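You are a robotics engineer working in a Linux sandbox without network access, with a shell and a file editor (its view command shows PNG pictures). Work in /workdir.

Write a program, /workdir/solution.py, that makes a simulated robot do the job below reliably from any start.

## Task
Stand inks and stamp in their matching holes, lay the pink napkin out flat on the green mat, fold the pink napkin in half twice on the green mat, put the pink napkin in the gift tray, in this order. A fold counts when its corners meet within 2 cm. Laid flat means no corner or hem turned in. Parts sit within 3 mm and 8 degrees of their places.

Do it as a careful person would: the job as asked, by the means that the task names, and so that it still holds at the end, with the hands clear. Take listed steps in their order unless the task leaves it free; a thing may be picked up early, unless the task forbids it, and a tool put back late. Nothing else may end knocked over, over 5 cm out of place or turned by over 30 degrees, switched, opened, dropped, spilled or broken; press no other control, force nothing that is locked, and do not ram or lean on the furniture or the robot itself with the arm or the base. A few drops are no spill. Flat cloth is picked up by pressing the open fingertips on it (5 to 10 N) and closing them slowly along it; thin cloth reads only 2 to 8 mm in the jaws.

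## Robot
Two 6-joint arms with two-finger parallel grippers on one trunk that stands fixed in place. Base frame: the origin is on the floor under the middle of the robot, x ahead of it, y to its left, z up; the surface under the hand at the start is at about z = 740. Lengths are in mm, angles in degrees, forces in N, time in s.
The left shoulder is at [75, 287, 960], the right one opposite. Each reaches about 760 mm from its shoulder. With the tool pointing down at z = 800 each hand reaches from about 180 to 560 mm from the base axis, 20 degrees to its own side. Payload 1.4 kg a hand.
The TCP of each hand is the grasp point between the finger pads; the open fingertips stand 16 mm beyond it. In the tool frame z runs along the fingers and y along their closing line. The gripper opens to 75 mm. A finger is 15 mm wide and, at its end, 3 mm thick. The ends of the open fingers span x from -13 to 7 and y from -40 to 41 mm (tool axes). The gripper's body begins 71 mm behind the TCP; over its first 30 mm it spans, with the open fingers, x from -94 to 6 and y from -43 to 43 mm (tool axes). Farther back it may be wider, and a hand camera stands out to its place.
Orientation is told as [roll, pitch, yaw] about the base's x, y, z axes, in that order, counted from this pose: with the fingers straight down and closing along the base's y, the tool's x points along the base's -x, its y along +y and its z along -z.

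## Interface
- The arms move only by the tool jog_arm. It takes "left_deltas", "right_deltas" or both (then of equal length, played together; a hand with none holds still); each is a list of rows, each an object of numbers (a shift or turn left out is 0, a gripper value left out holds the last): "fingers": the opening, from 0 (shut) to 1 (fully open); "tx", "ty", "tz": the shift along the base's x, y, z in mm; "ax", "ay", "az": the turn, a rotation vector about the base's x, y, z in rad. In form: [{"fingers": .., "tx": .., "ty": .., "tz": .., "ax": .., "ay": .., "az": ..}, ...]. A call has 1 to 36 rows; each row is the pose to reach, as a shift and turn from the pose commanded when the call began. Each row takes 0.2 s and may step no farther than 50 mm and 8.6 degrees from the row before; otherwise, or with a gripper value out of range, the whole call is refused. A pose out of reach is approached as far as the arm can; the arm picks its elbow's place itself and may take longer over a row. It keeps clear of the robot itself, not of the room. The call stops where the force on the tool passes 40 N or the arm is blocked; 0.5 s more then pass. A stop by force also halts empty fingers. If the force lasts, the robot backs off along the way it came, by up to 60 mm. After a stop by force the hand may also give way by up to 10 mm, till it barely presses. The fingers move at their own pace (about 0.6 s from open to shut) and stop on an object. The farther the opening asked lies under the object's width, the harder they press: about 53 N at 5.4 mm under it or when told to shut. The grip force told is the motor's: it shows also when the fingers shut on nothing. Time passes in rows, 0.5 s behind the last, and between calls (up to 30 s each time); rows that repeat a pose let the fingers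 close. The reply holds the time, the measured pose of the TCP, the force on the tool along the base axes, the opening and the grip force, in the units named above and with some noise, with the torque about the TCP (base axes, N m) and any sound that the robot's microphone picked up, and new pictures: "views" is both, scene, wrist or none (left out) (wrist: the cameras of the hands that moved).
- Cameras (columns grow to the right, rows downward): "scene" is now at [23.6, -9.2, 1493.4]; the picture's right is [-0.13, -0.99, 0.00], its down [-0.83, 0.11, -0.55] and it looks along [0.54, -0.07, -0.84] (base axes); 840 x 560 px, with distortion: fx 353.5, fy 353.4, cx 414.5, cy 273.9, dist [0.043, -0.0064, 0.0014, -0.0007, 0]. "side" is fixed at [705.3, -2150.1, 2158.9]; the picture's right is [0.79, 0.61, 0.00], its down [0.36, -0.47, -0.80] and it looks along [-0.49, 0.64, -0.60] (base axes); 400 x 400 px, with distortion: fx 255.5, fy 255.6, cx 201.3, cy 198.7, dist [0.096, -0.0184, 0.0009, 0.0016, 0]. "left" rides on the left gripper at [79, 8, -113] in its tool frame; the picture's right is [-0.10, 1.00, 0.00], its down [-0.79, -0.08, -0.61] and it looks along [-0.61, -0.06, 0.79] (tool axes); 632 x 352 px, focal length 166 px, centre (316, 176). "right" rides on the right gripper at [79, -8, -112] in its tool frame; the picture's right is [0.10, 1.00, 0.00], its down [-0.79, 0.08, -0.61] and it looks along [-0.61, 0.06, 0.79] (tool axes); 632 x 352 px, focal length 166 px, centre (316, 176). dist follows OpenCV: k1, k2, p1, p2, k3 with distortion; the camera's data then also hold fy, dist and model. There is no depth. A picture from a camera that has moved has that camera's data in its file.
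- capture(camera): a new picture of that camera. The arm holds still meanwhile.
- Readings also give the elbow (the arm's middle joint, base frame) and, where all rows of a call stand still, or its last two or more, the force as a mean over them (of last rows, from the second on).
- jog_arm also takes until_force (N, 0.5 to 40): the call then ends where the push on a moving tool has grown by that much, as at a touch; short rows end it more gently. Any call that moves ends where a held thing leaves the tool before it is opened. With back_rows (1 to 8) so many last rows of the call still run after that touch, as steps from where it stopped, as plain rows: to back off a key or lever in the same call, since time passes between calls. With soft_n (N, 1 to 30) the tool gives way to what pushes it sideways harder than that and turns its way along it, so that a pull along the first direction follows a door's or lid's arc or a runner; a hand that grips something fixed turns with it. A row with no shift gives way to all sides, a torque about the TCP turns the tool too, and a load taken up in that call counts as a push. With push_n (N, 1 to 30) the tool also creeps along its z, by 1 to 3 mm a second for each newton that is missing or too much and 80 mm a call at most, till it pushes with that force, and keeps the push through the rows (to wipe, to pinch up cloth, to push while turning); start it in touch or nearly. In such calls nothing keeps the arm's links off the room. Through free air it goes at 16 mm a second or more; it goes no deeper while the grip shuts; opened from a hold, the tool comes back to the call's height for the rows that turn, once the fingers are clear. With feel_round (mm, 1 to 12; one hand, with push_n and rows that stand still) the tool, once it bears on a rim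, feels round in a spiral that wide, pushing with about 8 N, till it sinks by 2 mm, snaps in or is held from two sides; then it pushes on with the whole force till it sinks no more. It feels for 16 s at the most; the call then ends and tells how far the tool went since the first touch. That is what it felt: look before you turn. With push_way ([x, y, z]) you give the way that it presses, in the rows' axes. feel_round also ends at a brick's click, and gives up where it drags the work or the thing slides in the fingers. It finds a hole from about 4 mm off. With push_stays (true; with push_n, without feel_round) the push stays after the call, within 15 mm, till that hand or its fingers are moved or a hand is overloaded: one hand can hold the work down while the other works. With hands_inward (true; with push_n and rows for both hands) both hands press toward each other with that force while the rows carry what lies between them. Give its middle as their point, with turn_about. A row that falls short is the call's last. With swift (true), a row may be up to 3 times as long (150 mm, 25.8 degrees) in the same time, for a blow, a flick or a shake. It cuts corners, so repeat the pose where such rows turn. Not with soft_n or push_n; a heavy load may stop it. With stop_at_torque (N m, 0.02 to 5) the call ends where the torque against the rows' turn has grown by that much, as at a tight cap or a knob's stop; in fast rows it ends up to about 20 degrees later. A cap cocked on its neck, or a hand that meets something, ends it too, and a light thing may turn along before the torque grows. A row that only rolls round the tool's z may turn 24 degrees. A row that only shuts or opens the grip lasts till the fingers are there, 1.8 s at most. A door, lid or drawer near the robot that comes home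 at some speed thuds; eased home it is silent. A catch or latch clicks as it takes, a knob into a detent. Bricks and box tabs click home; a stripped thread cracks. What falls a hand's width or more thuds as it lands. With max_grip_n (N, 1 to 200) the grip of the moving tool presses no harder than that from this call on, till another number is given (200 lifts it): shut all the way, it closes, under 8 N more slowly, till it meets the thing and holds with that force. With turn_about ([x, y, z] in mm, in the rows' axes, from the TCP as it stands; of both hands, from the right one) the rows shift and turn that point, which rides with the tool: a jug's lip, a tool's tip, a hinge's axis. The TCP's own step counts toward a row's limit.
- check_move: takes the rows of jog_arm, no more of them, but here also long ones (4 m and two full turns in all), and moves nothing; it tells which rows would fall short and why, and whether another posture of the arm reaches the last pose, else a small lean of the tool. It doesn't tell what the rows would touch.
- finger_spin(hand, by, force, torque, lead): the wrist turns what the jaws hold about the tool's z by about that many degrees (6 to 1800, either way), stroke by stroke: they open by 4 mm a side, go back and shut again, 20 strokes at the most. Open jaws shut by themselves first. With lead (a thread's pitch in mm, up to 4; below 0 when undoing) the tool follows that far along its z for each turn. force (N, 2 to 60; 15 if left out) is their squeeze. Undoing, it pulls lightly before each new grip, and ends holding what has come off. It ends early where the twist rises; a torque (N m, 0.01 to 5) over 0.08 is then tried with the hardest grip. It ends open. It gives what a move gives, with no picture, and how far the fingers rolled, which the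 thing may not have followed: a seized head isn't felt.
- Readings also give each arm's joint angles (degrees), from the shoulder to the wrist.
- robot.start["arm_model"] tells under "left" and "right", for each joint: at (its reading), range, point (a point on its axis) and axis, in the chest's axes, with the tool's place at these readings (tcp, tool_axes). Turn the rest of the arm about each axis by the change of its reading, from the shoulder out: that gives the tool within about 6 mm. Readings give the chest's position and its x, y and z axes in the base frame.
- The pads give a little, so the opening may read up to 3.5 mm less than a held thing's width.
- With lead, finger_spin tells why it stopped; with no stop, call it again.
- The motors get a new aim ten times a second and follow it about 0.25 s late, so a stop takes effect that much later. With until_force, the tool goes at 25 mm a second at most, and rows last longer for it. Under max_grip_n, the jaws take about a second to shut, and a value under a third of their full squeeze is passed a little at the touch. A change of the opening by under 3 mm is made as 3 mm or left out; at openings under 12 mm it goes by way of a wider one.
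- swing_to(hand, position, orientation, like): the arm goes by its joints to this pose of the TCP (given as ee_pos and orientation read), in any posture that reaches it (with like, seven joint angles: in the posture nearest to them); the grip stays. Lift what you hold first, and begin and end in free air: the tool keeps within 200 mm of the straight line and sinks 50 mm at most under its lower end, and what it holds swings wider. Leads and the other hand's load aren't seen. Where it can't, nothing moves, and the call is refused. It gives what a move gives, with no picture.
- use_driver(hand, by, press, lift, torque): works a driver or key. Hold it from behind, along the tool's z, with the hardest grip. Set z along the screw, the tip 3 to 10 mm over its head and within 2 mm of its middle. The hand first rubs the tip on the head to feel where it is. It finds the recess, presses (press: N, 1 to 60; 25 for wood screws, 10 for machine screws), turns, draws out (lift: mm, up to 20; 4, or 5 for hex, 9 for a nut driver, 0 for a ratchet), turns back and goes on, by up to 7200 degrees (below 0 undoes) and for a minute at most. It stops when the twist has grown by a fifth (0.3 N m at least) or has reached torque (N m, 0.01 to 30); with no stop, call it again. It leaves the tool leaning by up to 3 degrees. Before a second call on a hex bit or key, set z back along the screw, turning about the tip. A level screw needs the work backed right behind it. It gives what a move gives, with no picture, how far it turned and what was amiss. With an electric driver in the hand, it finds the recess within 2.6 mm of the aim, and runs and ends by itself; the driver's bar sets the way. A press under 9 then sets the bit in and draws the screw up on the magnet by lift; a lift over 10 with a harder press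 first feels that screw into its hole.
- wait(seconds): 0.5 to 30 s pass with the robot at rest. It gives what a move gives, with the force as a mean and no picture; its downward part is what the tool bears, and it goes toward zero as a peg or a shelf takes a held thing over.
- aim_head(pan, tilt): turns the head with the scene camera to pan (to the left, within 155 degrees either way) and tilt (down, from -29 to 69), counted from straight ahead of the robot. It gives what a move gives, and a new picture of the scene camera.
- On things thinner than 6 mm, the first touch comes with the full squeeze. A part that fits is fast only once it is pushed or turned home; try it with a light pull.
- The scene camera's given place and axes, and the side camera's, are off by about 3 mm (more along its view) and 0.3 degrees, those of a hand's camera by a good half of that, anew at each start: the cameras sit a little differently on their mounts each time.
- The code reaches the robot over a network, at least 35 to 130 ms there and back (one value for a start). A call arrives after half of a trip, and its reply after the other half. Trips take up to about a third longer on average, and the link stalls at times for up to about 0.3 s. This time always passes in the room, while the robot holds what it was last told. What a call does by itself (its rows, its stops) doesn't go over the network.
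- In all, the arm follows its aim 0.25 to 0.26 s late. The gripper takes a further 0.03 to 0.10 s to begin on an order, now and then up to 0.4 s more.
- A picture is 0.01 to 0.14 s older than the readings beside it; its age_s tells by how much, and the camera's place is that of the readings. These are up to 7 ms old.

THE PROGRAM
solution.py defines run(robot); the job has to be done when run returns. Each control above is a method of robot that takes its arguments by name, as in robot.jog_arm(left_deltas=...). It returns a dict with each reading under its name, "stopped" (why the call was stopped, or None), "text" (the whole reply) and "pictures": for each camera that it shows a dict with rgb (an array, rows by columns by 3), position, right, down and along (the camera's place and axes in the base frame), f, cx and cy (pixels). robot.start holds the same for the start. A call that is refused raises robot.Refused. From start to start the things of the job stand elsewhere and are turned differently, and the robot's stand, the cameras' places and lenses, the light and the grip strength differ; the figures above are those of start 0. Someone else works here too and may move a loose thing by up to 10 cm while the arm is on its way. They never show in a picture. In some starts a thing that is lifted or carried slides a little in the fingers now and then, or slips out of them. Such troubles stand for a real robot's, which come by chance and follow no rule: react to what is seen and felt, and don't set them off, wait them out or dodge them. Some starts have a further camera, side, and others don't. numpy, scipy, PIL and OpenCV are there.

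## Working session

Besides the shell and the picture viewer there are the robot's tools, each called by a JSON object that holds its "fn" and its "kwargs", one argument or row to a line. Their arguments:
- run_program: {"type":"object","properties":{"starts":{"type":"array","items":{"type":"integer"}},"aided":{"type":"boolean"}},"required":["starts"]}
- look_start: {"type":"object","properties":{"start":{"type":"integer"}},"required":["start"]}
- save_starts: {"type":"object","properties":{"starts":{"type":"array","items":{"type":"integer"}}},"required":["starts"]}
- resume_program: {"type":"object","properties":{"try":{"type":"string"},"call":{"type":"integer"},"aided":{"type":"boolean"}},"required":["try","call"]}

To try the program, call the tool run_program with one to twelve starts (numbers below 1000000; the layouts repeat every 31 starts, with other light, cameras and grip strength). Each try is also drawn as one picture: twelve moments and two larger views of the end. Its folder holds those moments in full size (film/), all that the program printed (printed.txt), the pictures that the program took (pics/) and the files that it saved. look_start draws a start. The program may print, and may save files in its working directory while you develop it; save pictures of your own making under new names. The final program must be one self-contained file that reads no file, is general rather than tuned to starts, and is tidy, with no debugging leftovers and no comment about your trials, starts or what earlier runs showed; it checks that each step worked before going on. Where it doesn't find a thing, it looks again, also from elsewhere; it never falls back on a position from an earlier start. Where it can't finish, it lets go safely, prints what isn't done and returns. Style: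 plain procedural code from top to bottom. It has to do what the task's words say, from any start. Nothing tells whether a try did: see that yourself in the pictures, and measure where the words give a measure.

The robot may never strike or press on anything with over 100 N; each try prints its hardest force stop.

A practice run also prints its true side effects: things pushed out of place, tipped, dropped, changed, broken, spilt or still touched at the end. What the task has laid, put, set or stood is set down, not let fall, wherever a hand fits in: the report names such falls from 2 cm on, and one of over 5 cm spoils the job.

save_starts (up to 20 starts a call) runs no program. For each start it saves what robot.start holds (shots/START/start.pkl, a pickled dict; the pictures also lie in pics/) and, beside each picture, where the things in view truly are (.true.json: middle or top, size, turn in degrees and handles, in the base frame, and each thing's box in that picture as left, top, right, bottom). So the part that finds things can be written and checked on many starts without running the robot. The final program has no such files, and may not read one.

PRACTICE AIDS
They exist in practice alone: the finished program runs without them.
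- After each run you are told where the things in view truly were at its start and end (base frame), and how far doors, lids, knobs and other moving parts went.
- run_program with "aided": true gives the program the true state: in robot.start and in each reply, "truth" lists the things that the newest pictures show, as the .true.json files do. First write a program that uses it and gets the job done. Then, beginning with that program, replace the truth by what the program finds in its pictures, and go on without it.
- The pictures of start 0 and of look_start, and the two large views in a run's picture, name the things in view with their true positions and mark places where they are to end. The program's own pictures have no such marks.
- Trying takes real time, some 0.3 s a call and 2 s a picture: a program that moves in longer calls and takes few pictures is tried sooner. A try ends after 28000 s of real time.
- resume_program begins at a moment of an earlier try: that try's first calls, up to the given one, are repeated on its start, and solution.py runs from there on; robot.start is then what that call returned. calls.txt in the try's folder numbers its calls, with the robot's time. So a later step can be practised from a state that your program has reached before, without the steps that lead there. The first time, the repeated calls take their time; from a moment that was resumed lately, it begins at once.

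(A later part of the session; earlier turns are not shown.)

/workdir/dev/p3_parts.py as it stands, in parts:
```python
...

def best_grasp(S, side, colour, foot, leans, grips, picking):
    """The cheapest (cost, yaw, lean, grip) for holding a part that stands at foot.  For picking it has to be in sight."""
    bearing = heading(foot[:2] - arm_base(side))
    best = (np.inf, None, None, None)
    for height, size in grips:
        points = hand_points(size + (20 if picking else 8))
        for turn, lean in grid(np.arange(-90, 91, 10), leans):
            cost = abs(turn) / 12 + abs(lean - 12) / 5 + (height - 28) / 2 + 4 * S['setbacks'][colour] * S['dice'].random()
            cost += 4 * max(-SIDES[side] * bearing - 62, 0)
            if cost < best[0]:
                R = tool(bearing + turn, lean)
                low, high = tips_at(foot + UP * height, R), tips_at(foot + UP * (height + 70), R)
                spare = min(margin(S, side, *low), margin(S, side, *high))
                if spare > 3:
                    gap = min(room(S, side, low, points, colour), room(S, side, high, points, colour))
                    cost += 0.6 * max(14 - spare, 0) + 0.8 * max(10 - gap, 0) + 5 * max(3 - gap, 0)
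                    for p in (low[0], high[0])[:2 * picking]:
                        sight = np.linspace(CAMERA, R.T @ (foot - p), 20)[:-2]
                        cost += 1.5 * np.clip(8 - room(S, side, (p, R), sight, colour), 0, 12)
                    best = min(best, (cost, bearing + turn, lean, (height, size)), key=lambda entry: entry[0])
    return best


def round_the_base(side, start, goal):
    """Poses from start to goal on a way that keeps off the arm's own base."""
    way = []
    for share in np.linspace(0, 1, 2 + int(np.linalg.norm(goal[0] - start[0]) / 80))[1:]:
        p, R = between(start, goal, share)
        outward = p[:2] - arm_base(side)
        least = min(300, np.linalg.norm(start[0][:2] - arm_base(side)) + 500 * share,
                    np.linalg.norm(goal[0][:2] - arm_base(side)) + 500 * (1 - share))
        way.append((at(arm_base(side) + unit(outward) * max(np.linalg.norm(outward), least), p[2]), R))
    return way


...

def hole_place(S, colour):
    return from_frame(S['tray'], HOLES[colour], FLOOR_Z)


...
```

```bash
cd /workdir/dev; for n in 33 35 36 37; do echo "== $n"; cut -c1-220 exp$n.py | head -32; done; python3 - <<'E'
import re
s=open('p3_parts.py').read()
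print(s[:s.index('def best_grasp')])
print(s[s.index('def round_the_base'):s.index('def hole_place')])
E
```

```text
== 33
def grab(S,edge,side,aside,lean,inside=30,out=10,roll=0,force=4,follow=1,rows=6,dz=2,then=None):
    turn=-90*SIDES[side];opening=inside+out;up=opening/2*np.sin(np.radians(roll));half=opening/2*np.cos(np.radians(roll))
    bite=lambda a:{side:(from_frame(edge,[a,aside],0)[:2],np.degrees(edge[2])+turn,lean,-np.sign(turn)*roll)}
    pr=lambda s:pressing(S,side,over(bite(half-out+follow*half*s),dz+up*(1-s))[side],force)
    come_down(S,bite(half-out),opening,up+15);a=nap()
    move(S,{side:[over(bite(half-out),dz+up)[side],pr(0)]},step=10,hold=2);f=S['reply'][side+'_force'];p0=to_frame(edge,tips(S,side));p,R=hand(S,side);z0=(p+TIP*R[:,2]-MAT_Z)[2]
    keep(S,hand_picture(S,side),'grabbed')
    if not move(S,{side:[pr(s) for s in np.linspace(0,1,rows+1)[1:]]},hold=2,fingers={side:np.linspace(opening,0,rows+1)[1:]}): grip(S,{side:0})
    p,R=hand(S,side);p1=to_frame(edge,tips(S,side))
    say(side,'f',f,S['reply'][side+'_force'],'w',width(S,side),'tips',p0,z0.round(1),p1,(p+TIP*R[:,2]-MAT_Z)[2].round(1),'shift',(to_frame(edge,nap())-to_frame(edge,a)).T.round().tolist())
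    keep(S,hand_picture(S,side),'grabbed')
    hold=aside,turn,then or lean,roll
    move(S,strung(S,edge,p1[0],10,{side:hold}),hold=1)
    return p1[0],hold
def cycle(S,V):
    line=look_at_napkin(S,z=CLOTH_Z+6);edge=fold_edge(line);say('==',V);say('before',to_frame(edge,nap()).T.round().tolist(),gaps().max())
    x,hold=grab(S,edge,'left',0,6,**V['g'])
    P=lambda a,h,t:strung(S,edge,a,h,{'left':hold[:3]+(t,)})['left']
    for path in V['paths']:
        move(S,{'left':[P(*p) for p in path]},step=V.get('step',20),hold=3)
        say('at',path[-1],to_frame(edge,nap()).T.round().tolist(),nap()[:,2]-742,width(S,'left'),gaps().max())
        if path is V['paths'][0]: keep(S,hand_picture(S,'left'),'grabbed');
    release(S,['left'],opening=26,height=10);S['tag']='after';line=look_at_napkin(S,z=CLOTH_Z+6);say('AFTER',to_frame(fold_edge(line),nap()).T.round().tolist(),gaps().max())
def run(robot):
    S=restore(robot);S['F']=dict(trail=10)
    try:
        for V in VARIANT:
            cycle(S,V)
            if gaps().max()>35: break
    except Exception: print(traceback.format_exc())
    print(' \n'*1100)
== 35
def run(robot):
    S=restore(robot);S['F']=dict({'inside':(22,27,32),'nip force':2.5,'tow':((175,50),(100,52),(20,36),(-50,20),(-108,16))},**VARIANT)
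    try:
        line=look_at_napkin(S,z=CLOTH_Z+6);say(gaps())
        if 'way' in S: tow_into_tray(S,closed_corner(line),S['way'])
        else: put_in_tray(S,line)
        line=shown(S,'after');say(to_frame(S['last'],nap()).astype(int).tolist(),to_frame(S['last'],four_corners(line)).astype(int).tolist(),within_floor(S,line).min());checkpoint(S,'in')
    except Exception: print(traceback.format_exc())
    print(' \n'*1100)
== 36
def run(robot):
    S=restore(robot)
    D=[((202,174),(142,138),(30,24),(0,12)),((240,168),(130,126),(40,26),(0,14)),((260,168),(150,110),(60,26),(0,14)),((240,175),(200,150),(90,30),(0,14))]
    try:
        line=look_at_napkin(S);bites=middle_bites(S,line);start,half=abreast(bites['left'][0],bites['right'][0])
        say('flat',to_frame(start,corners(S)).T.round().tolist(),half)
        H=lambda taut,trail:{side:(sign*(half+taut),-90*sign,bites[side][2],trail) for side,sign in SIDES.items()}
        frames=frames_round(S,[0]);frame=best_frame(S,frames,oblong(-5,200,160),[],4.0,np.hypot(frames[:,0]-350,frames[:,1])/5)
        pinch(S,bites);sweep(S,[strung(S,start,0,HANG,H(6,0))],step=26,hold=3);say('up',to_frame(start,corners(S)).T.round().tolist(),nap()[:,2]-742)
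        for k,(d,taut,trail) in enumerate(VARIANT):
            holds=H(taut,trail)
            if k==0: swing_over(S,start,frame,holds,holds,D[d])
            else: sweep(S,[strung(S,frame,100,130,holds),strung(S,frame,D[d][0][0]-40,200,holds),strung(S,frame,*D[d][0],holds)],step=30,hold=3)
            lay_doubled(S,frame,holds,D[d]);say('LAID',d,taut,trail,to_frame(frame,corners(S)).T.round().tolist(),gaps()[:2],[round(margin(S,s,*S['aim'][s])) for s in SIDES],[width(S,s) for s in SIDES])
            keep(S,head_picture(S),'after')
        release(S,opening=26,height=14);line=shown(S,'after');say(to_frame(frame,corners(S)).T.round().tolist(),to_frame(frame,four_corners(line)).T.round().tolist());checkpoint(S,'once')
    except Exception: print(traceback.format_exc())
    print(' \n'*1100)
== 37
V0=dict(h=60,inward=42,depth=26,opening=56,roll=50,x0=66,x1=130,z=5,inside=35,turn=35,back=22,side=(25,20))
def shovel(S,end,along,depth,opening,V,z=None):
    R=tool(np.degrees(end[2]),0,V['roll']);up=R[:,1]*np.sign(R[2,1])
    return tips_at(from_frame(end,[along,depth],MAT_Z+(z or V['z']))+up*opening/2,R)
def st(tag,fr): say(tag,to_frame(fr,corners(CUR[0])).T.round().tolist(),(nap()[:,2]-742).round().tolist(),[width(CUR[0],s) for s in SIDES],[to_frame(fr,tips(CUR[0],s)).round().tolist() for s in SIDES])
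CUR=[None]
def take_end(S,line,V):
    c=four_corners(line);end=np.r_[c[3],np.radians(heading(c[0]-c[3]))];diag=end+[0,0,np.pi/4];st('start',end)
    spot=from_frame(diag,[V['inside'],0],0)[:2];yaw=np.degrees(diag[2])-90
    if not pinch(S,{'left':(spot,yaw,stance(S,'left',spot,yaw,34)[1])},34,7,16): return None
    st('pinched',end)
    move(S,{'left':towing(S,diag,V['inward'],V['h'])},step=14,hold=1);settle(S,['left'],3,2);st('lifted',end)
    P=lambda a,d,o=V['opening'],z=None:shovel(S,end,a,d,o,V,z)
    travel(S,'right',P(V['x0']+20,-55,z=50),hold=1,fingers={'right':V['opening']})
    move(S,{'right':P(V['x0'],-25)},step=15,hold=1);settle(S,['right'],2,3);keep(S,hand_picture(S,'right'),'g');keep(S,head_picture(S),'g')
    move(S,{'right':P(V['x0'],V['depth'])},step=10,hold=1);settle(S,['right'],2,2);st('in',end);keep(S,hand_picture(S,'right'),'g')
    move(S,{'right':P(V['x1'],V['depth'])},step=8,hold=1);settle(S,['right'],2,2);st('traced',end);keep(S,hand_picture(S,'right'),'g')
    op=np.linspace(V['opening'],0,7)[1:]
    if not move(S,{'right':[P(V['x1'],V['depth'],o,V['z']+3) for o in op]},hold=2,fingers={'right':op}): grip(S,{'right':0})
    st('shut',end);keep(S,hand_picture(S,'right'),'g')
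    return end
def zlay(S,V):
    start,half=abreast(tips(S,'left'),tips(S,'right'));half=V.get('half',57)
    H=lambda t:{'left':(half,-120,15,t and 35),'right':(-half,-90,-15,t and 45)}
    frame=np.r_[V.get('at',(340,-90)),np.radians(V['turn'])]
    goal=np.r_[from_frame(frame,[-40,0],0)[:2],frame[2]];mid=np.r_[from_frame(start,[120,0],0)[:2],start[2]]
    sweep(S,[strung(S,start,15,90,H(1))],step=16,hold=1);st('up',start);keep(S,hand_picture(S,'right'),'g')
    sweep(S,[strung(S,start,120,230,H(0))]+[strung(S,mid+(goal-mid)*s,0,z,H(0)) for s,z in ((.33,300),(.66,315),(1,315))],step=26,turn=5,hold=3);settle(S,SIDES,4,1)
    st('hang',frame);keep(S,hand_picture(S,'right'),'g');keep(S,head_picture(S),'g')
    sweep(S,[strung(S,frame,a,z,H(0)) for a,z in ((60,268),(130,215),(190,150))],step=26,hold=2);st('half',frame)
    pic=head_picture(S);line=napkin_outline(pic,S['mat']);keep(S,dict(pic,line=line),'after')
    C=corners(S);low=C[np.argsort(to_frame(frame,C)[:,0])[:2]].mean(0);e=to_frame(frame,low)


# ---------------------------------------------------------------- keeping clear of things

WALL_FROM_MAT = 545.0
TRUNK_X = 165.0
TRUNK_Z = 842.0
CAMERA = np.array([79.0, 0.0, -112.0])
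# Balls that make up an arm with its joints at zero, as (x, y, z, radius), for each link from the shoulder out.
ARM_BALLS = ([], [(73, 0, 1139, 58)], [(95, 0, 1277, 83), (220, 0, 1292, 42)],
             [(322, 0, 1280, 54), (327, 0, 1212, 37), (385, 0, 1208, 38)], [(309, 0, 1179, 30)],
             [(370, 0, 1120, 12), (286, 28, 1115, 14), (286, -28, 1115, 14), (200, 0, 1162, 22), (281, 0, 1070, 12)])


def hand_points(opening):
    """Points on the fingers, the gripper's body and the camera, in the tool's axes."""
    points = [(7 - share * (20 + 0.8 * (TIP - z)), way * (opening / 2 + outer * thick), z)
              for z, thick in ((16, 3), (6, 7), (-4, 11), (-14, 15), (-26, 21), (-40, 30), (-55, 38))
              for share in (0, 0.33, 0.67, 1) for way in (-1, 1) for outer in (0, 1)]
    return np.vstack([points, grid([-94, -70, -45, -20, 6], [-43, -20, 0, 20, 43], [-71]),
                      grid([62, 85, 108], [-26, 0, 26], [-95, -140])])


def off_tray(S, points):
    """How far points are from the tray, seen from above."""
    return np.linalg.norm(np.maximum(np.abs(to_frame(S['tray'], points)) - TRAY_HALF, 0), axis=-1)


def within_floor(S, points):
    """How far points are inside the walls round the tray's free floor, seen from above."""
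    return (FLOOR_HALF - np.abs(to_frame(S['tray'], points) - FLOOR_MIDDLE)).min(-1)


def room(S, side, pose, points, spared=None):
    """How far these points of the hand, and the arm, keep from the table, wall, trunk, tray and standing things."""
    p, R = pose
    body, points = points[:, 2] < -60, points @ R.T + p
    pan, shoulder, elbow, wrist = joints_for(S, side, p, R)[:4]
    link = rot([0, 0, pan]) @ rot([0, shoulder + elbow + wrist, 0])
    motors = p + R @ [-44, 0, -166] + np.array([[105, 0, 0], [0, 0, 74], [0, 0, -50]]) @ link.T
    gaps = [points[body, 2].min() - MAT_Z,
            S['mat'][1] + WALL_FROM_MAT - max(points[:, 1].max(), motors[:, 1].max() + 45),
            np.maximum(points[:, 0] - TRUNK_X, points[:, 2] - TRUNK_Z).min(),
            (np.linalg.norm(points[:, :2] - arm_base(side), axis=1) - np.interp(points[:, 2], (920, 960), (62, 90))).min(),
            np.max([off_tray(S, points), within_floor(S, points), points[:, 2] - RIM_Z + 6], 0).min()]
    posts = [(*foot[:2], 13, foot[2] + 40) for colour, foot in S['feet'].items() if colour != spared]
    posts += [(*foot[:2], 11.5, foot[2] + 58) for colour, foot in S['feet'].items() if colour != spared]
    for x, y, radius, top in posts + S['heap']:
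        gaps.append(np.maximum(np.hypot(points[:, 0] - x, points[:, 1] - y) - radius, points[:, 2] - top).min())
    return min(gaps)


def apart(S, poses):
    """How far the arms keep from each other with the hands in these poses."""
    balls = {}
    for side, pose in poses.items():
        R, t, balls[side] = np.eye(3), np.array([0.0, 300.0 * SIDES[side], 0.0]), []
        for point, axis, angle, link in zip(JOINT_POINTS, JOINT_AXES, joints_for(S, side, *pose), ARM_BALLS):
            turn = rot(axis * angle)
            t, R = R @ (point - turn @ point) + t, R @ turn
            balls[side] += [(*(R @ ball[:3] + t), ball[3]) for ball in link]
    left, right = np.array(balls['left'])[:, None], np.array(balls['right'])
    return (np.linalg.norm((left - right)[..., :3], axis=2) - (left + right)[..., 3]).min()


def strain(S, side, pose, points):
    """The cost of a pose that is near the joints' limits or near other things."""
    spare = margin(S, side, *pose)
    if spare < 2:
        return np.inf
    gap = room(S, side, pose, points)
    return 0.6 * max(10 - spare, 0) + max(9 - gap, 0) + 20 * max(2 - gap, 0)



def round_the_base(side, start, goal):
    """Poses from start to goal on a way that keeps off the arm's own base."""
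    way = []
    for share in np.linspace(0, 1, 2 + int(np.linalg.norm(goal[0] - start[0]) / 80))[1:]:
        p, R = between(start, goal, share)
        outward = p[:2] - arm_base(side)
        least = min(300, np.linalg.norm(start[0][:2] - arm_base(side)) + 500 * share,
                    np.linalg.norm(goal[0][:2] - arm_base(side)) + 500 * (1 - share))
        way.append((at(arm_base(side) + unit(outward) * max(np.linalg.norm(outward), least), p[2]), R))
    return way


def travel(S, side, goal, clear=870.0, **options):
    """Takes an empty hand up, across and down to a pose, its fingertips at least this high on the way."""
    start = S['aim'][side]
    first, last = [(at(p, max(p[2], clear - TIP * R[2, 2])), R) for p, R in (start, goal)]
    way = [first] if start[0][2] < first[0][2] - 5 else []
    if first[0][2] > last[0][2] + 120:
        first = at(0.3 * start[0] + 0.7 * goal[0], last[0][2] + 70), between(start, goal, 0.7)[1]
        way.append(first)
    return move(S, {side: way + round_the_base(side, first, last) + [goal]}, step=42, **options)


def withdraw(S, sides=tuple(SIDES)):
    """Lifts the hands straight up and parks them.  Where that way is barred, they first step ahead or outward."""
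    for step in ((0, 0, 0), (38, 0, 16), (8, 38, 16), (30, 24, 16)):
        paths = {}
        for side in sides:
            p, R = S['aim'][side]
            if np.linalg.norm(p - parked(side)[0]) > 25:
                p = p + np.multiply(step, [1, SIDES[side], 1])
                paths[side] = [(p, R)] * any(step) + [(at(p, max(p[2], 880)), R), parked(side)]
        if not paths or move(S, paths, step=44, hold=1):
            break
    for side in S['astray'] & set(sides):
        start_afresh(S, side)


# ---------------------------------------------------------------- standing the inks and the stamp in their holes
```

```bash
cd /workdir/runs; for s in 32 48; do echo "=== $s"; grep -E "RESULT|\] edge|ironed|lay out|\] pinch" 092_start$s/printed.txt | sed -E 's/^\[([0-9]+) [0-9]+s r([0-9]+)\]/\2/' | cut -c1-200 | head -48; done
```

```text
=== 32
402 RESULT None [ 83  91 163 234 250 116] area 0.275 rough inf depth [13. 16. -4. -3.] z [ 2. -1. -1.  1.]
431 pinch 34 6 [('r', [553, -344, -9, 6])] [[[0, 1]]] [0.8]
470 pinch 44 10 [('r', [551, -335, -9, 6])] [[[-2, 0]]] [1.7]
573 pinch 34 6 [('l', [427, -64, -41, 9])] [[[-2, 0]]] [1.7]
573 lay out -1 [595.   26.1   3.1] 113 {'left': 0, 'right': 0} 70
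641 RESULT open [136 213 235 293 336 280] area 0.713 rough inf depth [  1.  -5. -13.  27.] z [ 1. 17.  1.  1.]
641 edge 53 [50, 50, 67, 300] [(0, 23), (1, 32)]
690 pinch 34 8 [('l', [429, 161, -15, 3]), ('r', [375, -31, -15, 3])] [[[2, -2], [0, -1]]] [1.7, 2.2]
690 lay out 1.0 [270.  -25.9   0. ] 95 {'left': np.float64(0.8564085930872807), 'right': np.float64(0.8564085930872807)} 50
748 RESULT hang [287 232 306 306 373 422] area 0.941 rough 18.7 depth [22. -2. -5.  1.] z [1. 2. 4. 6.]
769 ironed {'left': 1, 'right': 0} [3, 2] [[2, -4, 3], [2, 2, 1]] [[2, -3], [0, 1]] [[0, 0], [0, 0], [-2, 0], [3, 3]] [1. 2. 4. 6.] [1. 2. 0. 2.]
776 RESULT ironF [288 232 298 310 369 424] area 0.939 rough 19.1 depth [22. -2. -9.  0.] z [1. 2. 1. 6.]
804 RESULT pull [297 236 305 312 378 430] area 0.957 rough 21.2 depth [18. -3. -6.  0.] z [1. 2. 1. 6.]
826 ironed {'left': 2, 'right': 3} [0, 1] [[0, -2, -2], [-4, 0, -2]] [[1, -2], [1, 1]] [[-21, 17], [-20, 18], [-20, 22], [-20, 14]] [1. 2. 1. 6.] [1. 2. 1. 6.]
833 RESULT ironN [297 234 305 304 375 427] area 0.945 rough 20.4 depth [18. -3. -5. -0.] z [1. 2. 1. 6.]
884 RESULT combN [298 235 314 311 383 432] area 0.971 rough 18.8 depth [18. -4. -4.  0.] z [1. 2. 3. 6.]
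938 RESULT combF [296 251 317 308 388 437] area 0.985 rough 22.7 depth [17. -3. -3.  0.] z [1. 4. 3. 6.]
938 edge 23 [16, 29, 39, 48] [(3, 31), (2, 34)]
967 pinch 34 8 [('l', [569, 107, 1, 15]), ('r', [572, -142, 1, 15])] [[[-4, 2], [-5, 0]]] [0.0, 1.7]
998 pinch 44 12 [('l', [563, 101, 1, 15])] [[[-6, 1]]] [1.7]
998 lay out -1.0 [595.   26.1   3.1] 116 {'left': np.float64(-2.3409054340071975), 'right': np.float64(-2.3409054340071975)} 0
1042 RESULT spread [278 256 311 283 378 418] area 0.914 rough 26.9 depth [19. -4. -3. -0.] z [1. 4. 2. 2.]
1042 edge 36 [29, 34, 74, 86] [(0, 4), (1, 36)]
1083 pinch 34 8 [('l', [346, 150, -9, 3]), ('r', [313, -67, -9, 3])] [[[3, 0], [2, 1]]] [0.0, 1.7]
1119 pinch 44 12 [('l', [353, 144, -9, 3])] [[[2, 0]]] [1.7]
1119 lay out 1.0 [270.  -25.9   0. ] 95 {'left': np.float64(1.6746889626637937), 'right': np.float64(1.6746889626637937)} 50
1178 RESULT spread [297 237 303 307 384 422] area 0.859 rough 44.0 depth [-2. -4. -1. -1.] z [1. 5. 5. 5.]
1200 ironed {'left': 1, 'right': 0} [3, 2] [[-2, -1, -4], [-2, 2, -3]] [[-1, -1], [-2, 2]] [[0, 0], [0, 0], [9, 0], [2, 1]] [1. 5. 5. 5.] [ 1.  5.  1. 13.]
1209 RESULT ironF [296 237 310 308 389 422] area 0.874 rough 44.3 depth [-2. -4. -2.  5.] z [ 1.  5.  3. 15.]
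1236 RESULT pull [301 230 311 303 382 425] area 0.891 rough 42.1 depth [ 2. -4. -2.  7.] z [ 1.  5.  5. 22.]
1254 ironed {'left': 2, 'right': 3} [0, 1] [[-2, -1, -2], [-5, -1, -2]] [[-2, -1], [-1, 1]] [[-7, 5], [0, 1], [-1, 3], [-3, 3]] [ 1.  5.  5. 22.] [ 0.  0.  5. 19.]
1260 RESULT ironN [305 234 311 303 387 426] area 0.901 rough 36.5 depth [ 6. -3. -3.  5.] z [ 1.  3.  5. 17.]
1316 RESULT combF [307 246 315 309 396 434] area 0.925 rough 32.2 depth [ 5. -3. -3. -0.] z [1. 4. 3. 6.]
1382 RESULT combN [305 237 314 311 390 432] area 0.914 rough 33.8 depth [ 6. -3. -3. -1.] z [1. 4. 4. 6.]
1382 edge 44 [27, 29, 34, 43] [(0, 10), (1, 37)]
1412 pinch 34 8 [('l', [294, 112, 0, 3]), ('r', [295, -94, 0, 3])] [[[1, 1], [3, 1]]] [0.0, 1.4]
1451 pinch 44 12 [('l', [302, 107, 0, 3])] [[[-3, 3]]] [1.7]
1451 lay out 1.0 [270.  -25.9   0. ] 95 {'left': np.float64(1.8453243305672515), 'right': np.float64(1.8453243305672515)} 50
1510 RESULT spread [284 243 304 310 376 426] area 0.884 rough 36.1 depth [11. -3. -2. -1.] z [1. 9. 4. 5.]
1528 ironed {'left': 1, 'right': 0} [3, 2] [[2, -4, 8], [-2, 3, -3]] [[-2, -2], [-1, 3]] [[0, 0], [0, 0], [5, 3], [-2, -1]] [1. 9. 4. 5.] [ 1.  9.  1. 10.]
1534 RESULT ironF [283 243 305 311 376 426] area 0.885 rough 35.8 depth [12. -3. -3. -0.] z [1. 9. 2. 6.]
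1558 RESULT pull [284 238 311 312 373 431] area 0.898 rough 38.4 depth [19. -4. -3. -0.] z [1. 9. 3. 6.]
1579 ironed {'left': 2, 'right': 3} [0, 1] [[-2, -2, 0], [-3, 0, -1]] [[-2, -1], [2, 3]] [[-20, 31], [-13, 11], [-16, 16], [-21, 11]] [1. 9. 3. 6.] [1. 1. 4. 5.]
1584 RESULT ironN [278 256 308 306 384 424] area 0.896 rough 32.5 depth [14. -3. -2. -1.] z [1. 8. 3. 5.]
1630 RESULT combN [279 252 314 313 381 432] area 0.915 rough 32.8 depth [16. -3. -2. -1.] z [1. 8. 4. 6.]
1676 RESULT combF [283 266 313 310 391 434] area 0.927 rough 27.5 depth [10. -3. -2. -0.] z [1. 9. 3. 6.]
1676 edge 36 [28, 31, 32, 52] [(3, 34), (2, 32)]
1713 pinch 34 8 [('l', [567, 118, 1, 15]), ('r', [567, -130, 1, 15])] [[[-7, 2], [-4, -1]]] [2.0, 2.2]
=== 48
384 RESULT None [ 82 118 117 198 229 120] area 0.228 rough inf depth [-3. 23. 12. -5.] z [ 1. -1. -1. 17.]
411 pinch 34 6 [('r', [552, -278, 2, 6])] [[[0, 0]]] [1.8]
517 pinch 34 6 [('l', [324, -113, -53, 6])] [[[-1, -2]]] [1.8]
517 lay out -1 [545.6  65.8   3.1] 108 {'left': 0, 'right': 0} 70
613 RESULT open [171  87 206 118 290  89] area 0.342 rough inf depth [-1. 36. -1. 40.] z [27. 16.  2.  1.]
661 pinch 34 6 [('r', [447, 217, 56, 39])] [[[-2, 4]]] [2.0]
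749 pinch 34 6 [('l', [359, -96, -49, 6])] [[[-2, -1]]] [0.0]
801 pinch 44 10 [('l', [354, -104, -49, 6])] [[[2, -2]]] [2.2]
801 lay out -1 [545.6  65.8   3.1] 111 {'left': 0, 'right': 0} 70
866 RESULT open [216 218 198 288 316 333] area 0.771 rough inf depth [34.  4. -0. 11.] z [16. 17. 19.  1.]
866 edge 56 [52, 72, 82, 296] [(2, 26), (3, 17)]
917 pinch 34 8 [('l', [388, 228, -29, 3]), ('r', [325, -13, -14, 3])] [[[0, -1], [-1, 0]]] [1.3, 0.0]
964 pinch 44 12 [('r', [333, -8, -14, 3])] [[[2, 0]]] [2.0]
964 lay out 1.0 [270.   29.8   0. ] 109 {'left': np.float64(-15.699255309270654), 'right': np.float64(-0.6992553092706544)} 50
1029 RESULT hang [263 293 301 290 423 387] area 0.953 rough 14.6 depth [ 4.  5. -2. 11.] z [ 0. 16.  1.  1.]
1048 ironed {'left': 2, 'right': 3} [2, 3] [[-1, -1, -1], [-4, -2, -1]] [[-2, 0], [2, 2]] [[0, 0], [0, 0], [0, 0], [-2, 10]] [ 0. 16.  1.  1.] [ 0. 16.  1.  0.]
1053 RESULT ironN [268 293 303 283 424 384] area 0.965 rough 11.0 depth [ 5.  4. -3. 15.] z [ 0. 16.  1.  2.]
1080 RESULT pull [261 299 303 284 422 387] area 0.951 rough 18.2 depth [-0.  5. -3. 12.] z [ 1. 17.  1.  1.]
1095 ironed {'left': 1, 'right': 0} [1, 0] [[-2, -2, -5], [-3, 2, -3]] [[-1, -2], [-4, 1]] [[1, -5], [12, 9], [2, 1], [0, 0]] [ 1. 17.  1.  1.] [1. 0. 1. 1.]
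1101 RESULT ironF [267 308 312 285 427 400] area 0.976 rough 10.0 depth [ 6.  0. -2. 12.] z [1. 6. 1. 1.]
1141 RESULT combN [276 309 314 287 432 405] area 0.990 rough 10.8 depth [ 1.  0. -3. 12.] z [3. 6. 1. 1.]
1191 RESULT combF [281 309 315 288 435 407] area 0.997 rough 10.8 depth [-1.  1. -2. 14.] z [5. 7. 1. 1.]
1208 RESULT pull [284 309 315 289 437 408] area 0.997 rough 10.1 depth [-1.  2. -2. 13.] z [6. 7. 1. 1.]
1227 RESULT pull [285 309 315 290 439 408] area 0.998 rough 10.5 depth [-2.  1. -2. 14.] z [6. 7. 1. 1.]
1227 edge 25 [20, 25, 38, 74] [(1, 32), (0, 33)]
1259 pinch 34 8 [('l', [550, 178, -4, 6]), ('r', [535, -74, -4, 15])] [[[-3, 1], [-1, 0]]] [2.2, 0.0]
1301 pinch 44 12 [('r', [529, -68, -4, 15])] [[[-4, -3]]] [1.8]
1301 lay out -1.0 [545.6  65.8   3.1] 116 {'left': np.float64(0.6098236371924486), 'right': np.float64(0.6098236371924486)} 0
1350 RESULT spread [265 302 302 293 427 392] area 0.957 rough 13.4 depth [-1.  1. -2. 13.] z [5. 8. 1. 1.]
1368 ironed {'left': 2, 'right': 3} [2, 3] [[-1, -1, -1], [-5, -1, -4]] [[-5, 1], [1, 3]] [[0, 0], [0, 0], [-1, 0], [0, 10]] [5. 8. 1. 1.] [5. 8. 0. 6.]
1374 RESULT ironN [267 302 304 286 429 389] area 0.962 rough 13.4 depth [-0.  1. -3. 16.] z [5. 8. 1. 3.]
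1393 RESULT pull [278 302 308 291 437 396] area 0.989 rough 12.9 depth [-2.  1. -3. 17.] z [5. 6. 1. 1.]
1412 ironed {'left': 1, 'right': 0} [1, 0] [[-1, -3, -2], [-5, 5, -4]] [[0, -3], [-7, 4]] [[17, -4], [2, 1], [5, -10], [10, -4]] [5. 6. 1. 1.] [3. 1. 1. 2.]
1418 RESULT ironF [280 306 305 286 439 391] area 0.981 rough 11.7 depth [-2.  0. -2. 16.] z [5. 5. 1. 2.]
1436 RESULT pull [285 307 307 289 439 400] area 0.993 rough 12.8 depth [-3.  0. -2. 14.] z [5. 6. 1. 1.]
1483 RESULT combN [283 307 311 292 436 406] area 0.998 rough 13.1 depth [-2.  1. -3. 11.] z [6. 6. 1. 1.]
1528 RESULT combF [284 303 311 296 438 405] area 1.002 rough 13.7 depth [-2.  2. -3. 13.] z [ 5. 10.  1.  1.]
1528 edge 47 [28, 42, 44, 45] [(1, 28), (0, 30)]
1554 pinch 34 8 [('l', [543, 190, -1, 3]), ('r', [542, -61, -1, 18])] [[[-2, 0], [-6, -3]]] [1.8, 1.8]
1554 lay out -1.0 [545.6  65.8   3.1] 121 {'left': np.float64(-0.7207091918899096), 'right': np.float64(-0.7207091918899096)} 0
1590 RESULT spread [239 308 304 289 422 381] area 0.898 rough 31.8 depth [-2.  0. -2. 15.] z [5. 5. 1. 1.]
1602 ironed {'left': 2, 'right': 3} [2, 3] [[0, -3, -1], [-6, 0, -4]] [[-1, -2], [-2, 1]] [[0, 0], [0, 0], [0, 0], [-1, 1]] [5. 5. 1. 1.] [5. 5. 0. 2.]
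1607 RESULT ironN [242 308 305 288 423 382] area 0.903 rough 31.5 depth [-2.  0. -2. 16.] z [5. 5. 1. 1.]
1625 RESULT pull [261 308 313 294 429 400] area 0.966 rough 16.8 depth [-1. -0. -3. 15.] z [5. 5. 1. 1.]
1641 RESULT pull [273 308 312 296 432 408] area 0.993 rough 13.2 depth [-2.  0. -3. 14.] z [5. 5. 1. 1.]
1660 RESULT pull [283 307 312 297 437 409] area 1.004 rough 13.3 depth [-1. -0. -2. 13.] z [5. 5. 1. 1.]
1676 ironed {'left': 1, 'right': 0} [1, 0] [[-1, -2, -3], [-6, 2, -3]] [[0, -2], [-6, 1]] [[4, 1], [2, 0], [0, 0], [0, 0]] [5. 5. 1. 1.] [4. 1. 1. 1.]
1681 RESULT ironF [283 307 311 297 437 408] area 1.003 rough 13.4 depth [-1.  0. -2. 13.] z [6. 5. 1. 1.]
```

```bash
cd /workdir/runs; for s in 32 36 47 50; do grep -E "^\[[0-9]+ " 092_start$s/printed.txt | awk 'NR==1||0{print $1,$2,$3} END{print $1,$2,$3}' | tr '\n' ' '; grep "checkpoint parts" 092_start$s/printed.txt; done; head -5 092_start47/calls.txt | cut -c1-200; sed -n 300,312p 092_start47/calls.txt | cut -c1-160;  grep -E " open (0|1|True|False)" 092_start48/printed.txt | cut -c1-70 | sed -n '8,16p'; grep -E " open (0|1|True|False)" 092_start47/printed.txt | cut -c1-70 | head -14
```

```text
[28 56s r42] [936 1654s r2153] [314 460s r375] checkpoint parts
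[28 57s r43] [831 1545s r2133] [312 472s r390] checkpoint parts
[28 57s r44] [570 993s r1573] [304 454s r374] checkpoint parts
[28 53s r40] [861 1437s r1947] [303 427s r330] checkpoint parts
1 2.2 s jog_arm
2 3.4 s aim_head
3 6.5 s jog_arm
4 7.4 s jog_arm
5 10.2 s jog_arm
300 448.9 s jog_arm
301 450.3 s jog_arm
302 451.1 s jog_arm
303 453.5 s jog_arm
304 453.6 s capture
305 454.5 s capture
306 458.4 s jog_arm
307 459.4 s jog_arm
308 460.4 s jog_arm
309 462.0 s jog_arm
310 463.0 s jog_arm
311 464.7 s jog_arm
312 466.1 s jog_arm
[428 688s r834] up run 298 wider 9 open 0.15 top 1075.0 [[240, -46, 10
[434 703s r866] open open 0.74 top 774.0 [[528, -31, 758], [565, 184, 
[461 761s r998] up run 388 wider 10 open 0.13 top 1068.0 [[609, -165, 
[467 775s r1029] hang open 0.92 top 758.0 [[495, -173, 742], [544, 116
[479 795s r1053] ironN open 0.94 top 758.0 [[495, -173, 742], [544, 11
[491 819s r1080] pull open 0.92 top 759.0 [[526, -112, 743], [529, 187
[503 841s r1101] ironF open 0.94 top 754.0 [[532, -114, 743], [540, 19
[515 861s r1118] out open 0.96 top 755.0 [[521, -132, 747], [532, 174,
[525 880s r1141] combN open 0.95 top 755.0 [[529, -113, 745], [535, 19
[321 479s r398]  open 0.28 top 803.0 [[600, -136, 744], [611, -222, 74
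[332 507s r488] up run 490 wider 0 open 0.08 top 1170.0 [[419, 245, 11
[334 514s r513] kite open 0.3 top 776.0 [[450, -254, 774], [471, -86, 
[346 534s r559] open open 0.21 top 777.0 [[484, -71, 745], [470, -84, 
[360 567s r667] up run 490 wider 0 open 0.13 top 1160.0 [[397, 288, 10
[362 573s r689] kite open 0.22 top 794.0 [[504, -183, 741], [470, -216
[379 608s r767] up run 490 wider 0 open 0.1 top 1153.0 [[484, 170, 786
[381 614s r788] kite open 0.36 top 780.0 [[467, 28, 752], [460, -12, 7
[403 658s r916] up run 328 wider 25 open 0.17 top 1069.0 [[284, 174, 1
[409 672s r949] open open 0.46 top 768.0 [[622, 225, 753], [611, 181, 
[428 712s r1028] up run 388 wider 7 open 0.11 top 1059.0 [[728, 148, 1
[434 726s r1058] hang open 0.95 top 753.0 [[333, 163, 745], [644, 173,
[446 750s r1087] ironF open 0.97 top 752.0 [[342, 175, 746], [656, 192
[458 773s r1117] pull open 0.98 top 751.0 [[390, 185, 746], [704, 185,
```

```bash
cd /workdir/runs; for r in 082 090 092; do for d in ${r}_start*; do echo -n "$d: "; grep -E "RESULT|checkpoint flat|JUDGE" $d/printed.txt | sed -E 's/^\[[0-9]+ [0-9]+s r([0-9]+)\] RESULT ([A-Za-z]+) .*area ([0-9.]+) rough ([0-9.inf]+).*/\2:\4/; s/^\[[0-9]+ [0-9]+s r([0-9]+)\] checkpoint flat.*/FLAT@\1/; s/^\[[0-9]+ [0-9]+s r([0-9]+)\] JUDGE ([a-z0-9]+).*/<\2>/; s/\.[0-9]//; s/:inf//; s/iron/i/; s/comb/c/; s/spread/SP/; s/stretch/st/; s/pull/p/' | tr '\n' ' '; echo; done; done | cut -c1-420
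```

```text
082_start0: None open open hang:37 SP:37 SP:10 p:8 p:6 FLAT@1529 <fold1> <fold2> <tray> <home> home open open:38 SP:25 p:19 SP:28 stroke:36 SP:24 p:22 stroke:20 
082_start1: None open hang:7 p:4 FLAT@944 <fold1> [470 724s r1103] RESULT fold1 [  7 310   3 315 310 315] area 002 rough inf depth [ 4.  2. -0. -3.] hang:6 FLAT@1207 <fold1> <fold2> [566 920s r1491] RESULT fold2 [52 25  1 32 24 31] area 031 rough inf depth [-5.  7.  6. 34.] open hang:38 SP:8 p:8 p:7 FLAT@2266 <fold1> [745 1264s r2405] RESULT fold1 [309  40 308  24 333 284] area 014 rough inf depth [-0.  2. -4.  7.] h
082_start10: None open hang:29 SP:25 p:25 SP:32 stroke:33 SP:29 stroke:24 SP:13 p:11 flip hang:6 p:8 p:5 FLAT@2141 <fold1> <fold2> [809 1395s r2545] RESULT fold2 [21 70 21 61 48 83] area 097 rough inf depth [-2.  9.  3.  1.] open hang:48 SP:16 
082_start11: None open hang:10 p:11 SP:7 p:5 FLAT@1246 <fold1> <fold2> [559 925s r1586] RESULT fold2 [12 37 41 46 58 31] area 079 rough inf depth [-1. 20. -4. -1.] open:69 SP:12 p:11 SP:14 p:9 p:7 FLAT@2387 <fold1> <fold2> [802 1414s r2770] RESULT fold2 [24 30 21 35 13 45] area 070 rough inf depth [ 1.  6. -3. 12.] open 
082_start13: None open:59 SP:8 p:6 FLAT@933 <fold1> <fold2> <tray> <tray> <home> home open open open hang:59 SP:30 SP:37 stroke hang:38 stroke:42 SP:37 
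082_start15: None open open hang:12 p:8 p:6 FLAT@1347 <fold1> <fold2> <tray> <tray> <tray> <home> home open open hang:17 p:7 FLAT@3051 <fold1> 
082_start16: None open open open hang:36 SP:10 p:9 p:10 p:8 FLAT@1738 <fold1> <fold2> [621 1106s r2077] RESULT fold2 [12 27 41 28 17 15] area 063 rough inf depth [ 3. 11. -4.  4.] open hang:13 p:13 SP:14 p:14 SP:14 p:12 stroke:17 SP:12 
082_start17: None open open:33 SP open open:60 SP:8 p:4 FLAT@1907 <fold1> <fold2> [646 1173s r2250] RESULT fold2 [22  5  6 23  9 19] area 049 rough inf depth [-2.  2. -1. 14.] open open hang:15 p:9 
082_start3: None open open hang:7 p:4 FLAT@1138 <fold1> <fold2> [519 880s r1500] RESULT fold2 [15 18 21 21  7 29] area 062 rough inf depth [-0. 15. -4. -3.] open:67 SP:11 p:11 SP:8 p:6 FLAT@2088 <fold1> [684 1193s r2243] RESULT fold1 [309  29 298  34 324 284] area 029 rough inf depth [-3. 17.  2. -2.] hang:8 p:7 FLAT@2457 <fold1> [760 1335s r2592] RESULT fold1 [311  32 296  29 326 282] area 021 rough inf depth [-3. 1
082_start5: None open hang:10 p:5 FLAT@919 <fold1> <fold2> [496 832s r1240] RESULT fold2 [12 23 19 24 37 12] area 059 rough inf depth [-5.  6. -3. -3.] open hang:12 p:10 p:8 FLAT@1663 <fold1> <fold2> [674 1187s r1972] RESULT fold2 [ 4 20 27  9  9 18] area 055 rough inf depth [-2. 11. -3.  2.] open open:54 SP:13 p:11 SP:13 p:7 FLAT@3111 <fold1> [914 1660s r3207] RESULT fold1 [ 27 299  41 313 336 275] area 003 rough in
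082_start6: None open open hang:11 p:9 p:9 p:9 SP:14 p:5 FLAT@1708 <fold1> [579 1012s r1867] RESULT fold1 [314  29 311  19 333 292] area 008 rough inf depth [-6. -2. -5.  2.] hang:6 FLAT@2054 <fold1> <fold2> [686 1236s r2502] RESULT fold2 [103  70  57  13 116  44] area 067 rough inf depth [-4. -2. -0.  4.] open 
082_start7: None open hang:26 SP:13 p:10 p:10 p:11 SP:15 p:13 stroke:26 SP:31 stroke:62 SP:27 flip:43 stroke:39 SP:17 p:12 stroke:31 SP:10 p:8 p:8 FLAT@2200 <fold1> <fold2> [835 1478s r2560] RESULT fold2 [15 46 28 17 33 33] area 072 rough inf depth [-1. 10. -1.  2.] open open hang:20 p:23 SP:11 p:11 
090_start12: None open hang:27 SP:24 iN:20 p:17 iF:17 cN:5 FLAT@997 <fold1> <fold2> [557 935s r1257] RESULT fold2 [26 20 22 17 42  7] area 069 rough inf depth [-2. -3. -4. -0.] z [6. 2. 1. 1.] open open hang:11 iF:9 p:9 iN:6 st:5 st:5 FLAT@1768 <fold1> <fold2> <pressed> <tray> <tray> <home> 
090_start14: None open hang:22 iF:21 p:16 iN:18 cN:8 st:8 st:8 cF:3 FLAT@917 <fold1> <fold2> <pressed> <tray> <home> home open hang:6 iF:5 p:5 iN:5 FLAT@1801 <fold1> <fold2> <pressed> <tray> <home> 
090_start18: None open open open:51 SP:13 iF:12 p:12 iN:8 cN:7 FLAT@1225 <fold1> <fold2> <pressed> <tray> <home> home hang hang:14 iN:9 p:6 iF:5 FLAT@2121 <fold1> <fold2> [910 1595s r2323] RESULT fold2 [  2 265  20 288 285 268] area 069 rough inf depth [-1.  2. -4. -3.] z [2. 1. 1. 1.] hang:7 iN:6 p:6 iF:6 cF:5 FLAT@2541 <fold1> 
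090_start19: None open:30 SP:10 iF:8 p:7 iN:5 cF:5 FLAT@844 <fold1> <fold2> <pressed> <tray> <home> home open open:56 SP:16 iF:15 p:15 iN:14 cF:14 cN:14 SP:14 iF:8 p:9 iN:9 cF:9 cN:9 SP:10 iF:10 p:11 iN:11 cF:10 cN:10 SP:10 iF:8 p:9 iN:8 
090_start2: None open hang:51 SP:23 iF:23 p:8 iN:9 st:8 st:8 cN:6 FLAT@1100 <fold1> <fold2> <pressed> <tray> <home> home open hang hang hang:29 open open:34 SP:16 iF:9 p:8 iN:8 
090_start31: None open open:35 SP:21 iF:18 p:6 iN:6 cF:5 FLAT@1016 <fold1> <fold2> <pressed> <tray> <home> home open hang:9 iF:7 p:7 iN:8 st:7 st:7 cF:7 cN:7 FLAT@2046 <fold1> <fold2> [937 1624s r2277] RESULT fold2 [ 18 282  40 271 281 269] area 077 rough inf depth [-3.  8. -2. 14.] z [6. 1. 6. 2.] hang hang hang:24 iF:15 p:9 iN:9 
090_start38: None open hang:24 iF:23 iN:23 p:23 cF:22 cN:24 SP:11 iF:11 p:6 iN:7 cF:5 FLAT@1014 <fold1> <fold2> <pressed> <tray> <home> home open hang hang:32 SP:7 iF:7 p:7 p:5 iN:4 FLAT@2178 <fold1> <fold2> <pressed> <tray> <home> 
090_start4: None open:9 iN:9 p:8 iF:6 cF:6 FLAT@767 <fold1> <fold2> <pressed> <tray> <home> home open open hang:14 iF:12 p:12 iN:5 FLAT@1856 <fold1> [783 1367s r1949] RESULT fold1 [ 12 312  29 311 299 324] area 022 rough inf depth [ 2.  6.  1. -3.] z [ 3. 15. 11.  1.] hang hang hang open hang:6 iF:5 
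090_start47: None open open open open hang:61 SP:61 SP hang:23 iF:12 p:12 p:7 iN:8 cN:9 SP:32 iF:22 p:23 iN:22 cN:12 st:14 SP:24 iF:28 p:26 iN:26 cN:23 SP:18 iF:13 p:14 
090_start48: None open open open hang:18 iN:17 p:13 iF:14 cF:7 cN:10 st:11 st:11 SP:14 iN:13 p:6 iF:5 FLAT@1460 <fold1> <fold2> <fold2> <pressed> <tray> <tray> <home> 
090_start8: None open hang:27 SP:8 iF:10 p:8 iN:8 cF:6 FLAT@1074 <fold1> <fold2> [604 990s r1345] RESULT fold2 [38 31 19 11 50  9] area 079 rough inf depth [-4. -1. -1. -3.] z [1. 4. 2. 1.] open open hang:18 iF:11 p:7 iN:6 cF:6 FLAT@2037 <fold1> <fold2> [862 1494s r2320] RESULT fold2 [255  19 236   8 256 236] area 020 rough inf depth [-5.  1. -1. -6.] z [4. 4. 2. 1.] open:16 iN:15 p:8 iF:11 cF:7 FLAT@2584 
090_start9: None open open hang:16 iF:18 p:19 iN:6 cN:7 FLAT@1112 <fold1> <fold2> <fold2> <fold2> [703 1187s r1573] RESULT fold2 [284   2 292  18 294 282] area 084 rough inf depth [-5. -3. -2. 12.] z [1. 2. 5. 6.] hang hang open hang:17 iF:10 p:8 iN:7 cN:8 cF:8 SP:7 iN:5 p:6 iF:6 cF:5 FLAT@2547 <fold1> 
092_start32: None open hang:18 iF:19 p:21 iN:20 cN:18 cF:22 SP:26 SP:44 iF:44 p:42 iN:36 cF:32 cN:33 SP:36 iF:35 p:38 iN:32 cN:32 cF:27 SP:23 iN:21 p:20 iF:14 cN:14 cF:13 SP:15 iN:13 p:14 iF:14 cN:13 
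092_start34: None open:49 SP:39 SP:22 iN:22 p:9 iF:7 cN:7 cF:7 FLAT@1012 <fold1> <fold2> [558 944s r1241] RESULT fold2 [ 23 113  18 122  99 135] area 011 rough inf depth [-5. -2. -4. -4.] z [1. 1. 1. 1.] open hang:7 iF:6 p:4 iN:4 FLAT@1762 <fold1> <fold2> [736 1326s r2019] RESULT fold2 [ 58 161  20 162 182 141] area 012 rough inf depth [-1. -2. -4. 30.] z [6. 1. 1. 1.] 
092_start36: None open:51 SP:31 SP:10 iN:8 p:8 iF:8 cN:8 SP:8 iF:8 p:8 iN:7 cN:8 SP:10 iN:8 p:8 iF:8 cN:8 cF:8 SP:11 iF:9 p:10 iN:10 cF:4 FLAT@1632 <fold1> <fold2> [777 1420s r1839] RESULT fold2 [ 9 33 32 34 44 26] area 074 rough inf depth [-2. 15. -4. -2.] z [1. 6. 1. 1.] open:17 
092_start37: None open:61 SP:27 SP:22 iN:17 p:15 iF:18 cF:13 cN:13 SP:14 iF:14 p:14 iN:12 cN:13 cF:5 FLAT@1148 <fold1> <fold2> [668 1117s r1375] RESULT fold2 [ 21 191  75 147 126 211] area 019 rough inf depth [-4. -4. -5. -1.] z [ 1.  1.  1. 11.] open:16 iN:12 p:11 iF:10 cN:12 cF:12 SP:14 iF:13 p:14 iN:8 st:9 st:9 cN:12 cF:11 SP:12 
092_start41: None open open open open open hang:27 SP:16 iN:12 p:14 iF:12 st:13 st:13 cN:13 cF:13 SP:13 iF:12 p:13 iN:8 
092_start42: None open hang:17 iF:17 p:18 iN:11 st:12 st:11 cN:13 cF:4 FLAT@915 <fold1> <fold2> [538 900s r1151] RESULT fold2 [27 22 21  8 32 23] area 068 rough inf depth [ 0. 17. -3. -4.] z [3. 3. 2. 3.] open hang:9 iF:8 p:6 iN:5 FLAT@1595 <fold1> <fold2> [698 1233s r1791] RESULT fold2 [22 76 17 66 88 55] area 084 rough inf depth [-2.  6. -4. -5.] z [3. 3. 2. 1.] open 
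092_start44: None open open hang:6 iF:6 p:5 iN:5 FLAT@965 <fold1> <fold2> [531 890s r1178] RESULT fold2 [26 20 11 33  9 42] area 075 rough inf depth [-2.  3.  2. -2.] z [1. 2. 1. 5.] open hang hang hang open 
092_start46: None open open hang hang hang:10 iF:9 p:7 iN:3 FLAT@1373 <fold1> <fold2> [588 1028s r1619] RESULT fold2 [28 42 23 49 30 67] area 087 rough inf depth [ 5. -3. -4. -2.] z [13.  1.  1.  5.] open hang:36 
092_start47: None open open hang:10 iF:7 p:5 iN:6 FLAT@1139 <fold1> <fold2> <tray> <home> 
092_start48: None open open hang:14 iN:11 p:18 iF:10 cN:10 cF:10 p:10 p:10 SP:13 iN:13 p:12 iF:11 p:12 cN:13 cF:13 SP:31 iN:31 p:16 p:13 p:13 iF:13 cN:13 cF:13 SP:13 iN:13 p:13 iF:13 cN:12 cF:12 p:12 p:12 SP:13 iN:13 p:13 iF:13 
092_start49: None open open open hang hang hang:44 open open open open open 
092_start50: None open open hang hang:10 iF:8 p:8 iN:8 st:8 st:8 cF:10 p:12 p:11 cN:10 SP:16 iF:17 p:11 iN:11 cF:11 cN:11 SP:11 iF:3 p:4 iN:4 FLAT@1601 <fold1> <fold2> <tray> <home> 
```

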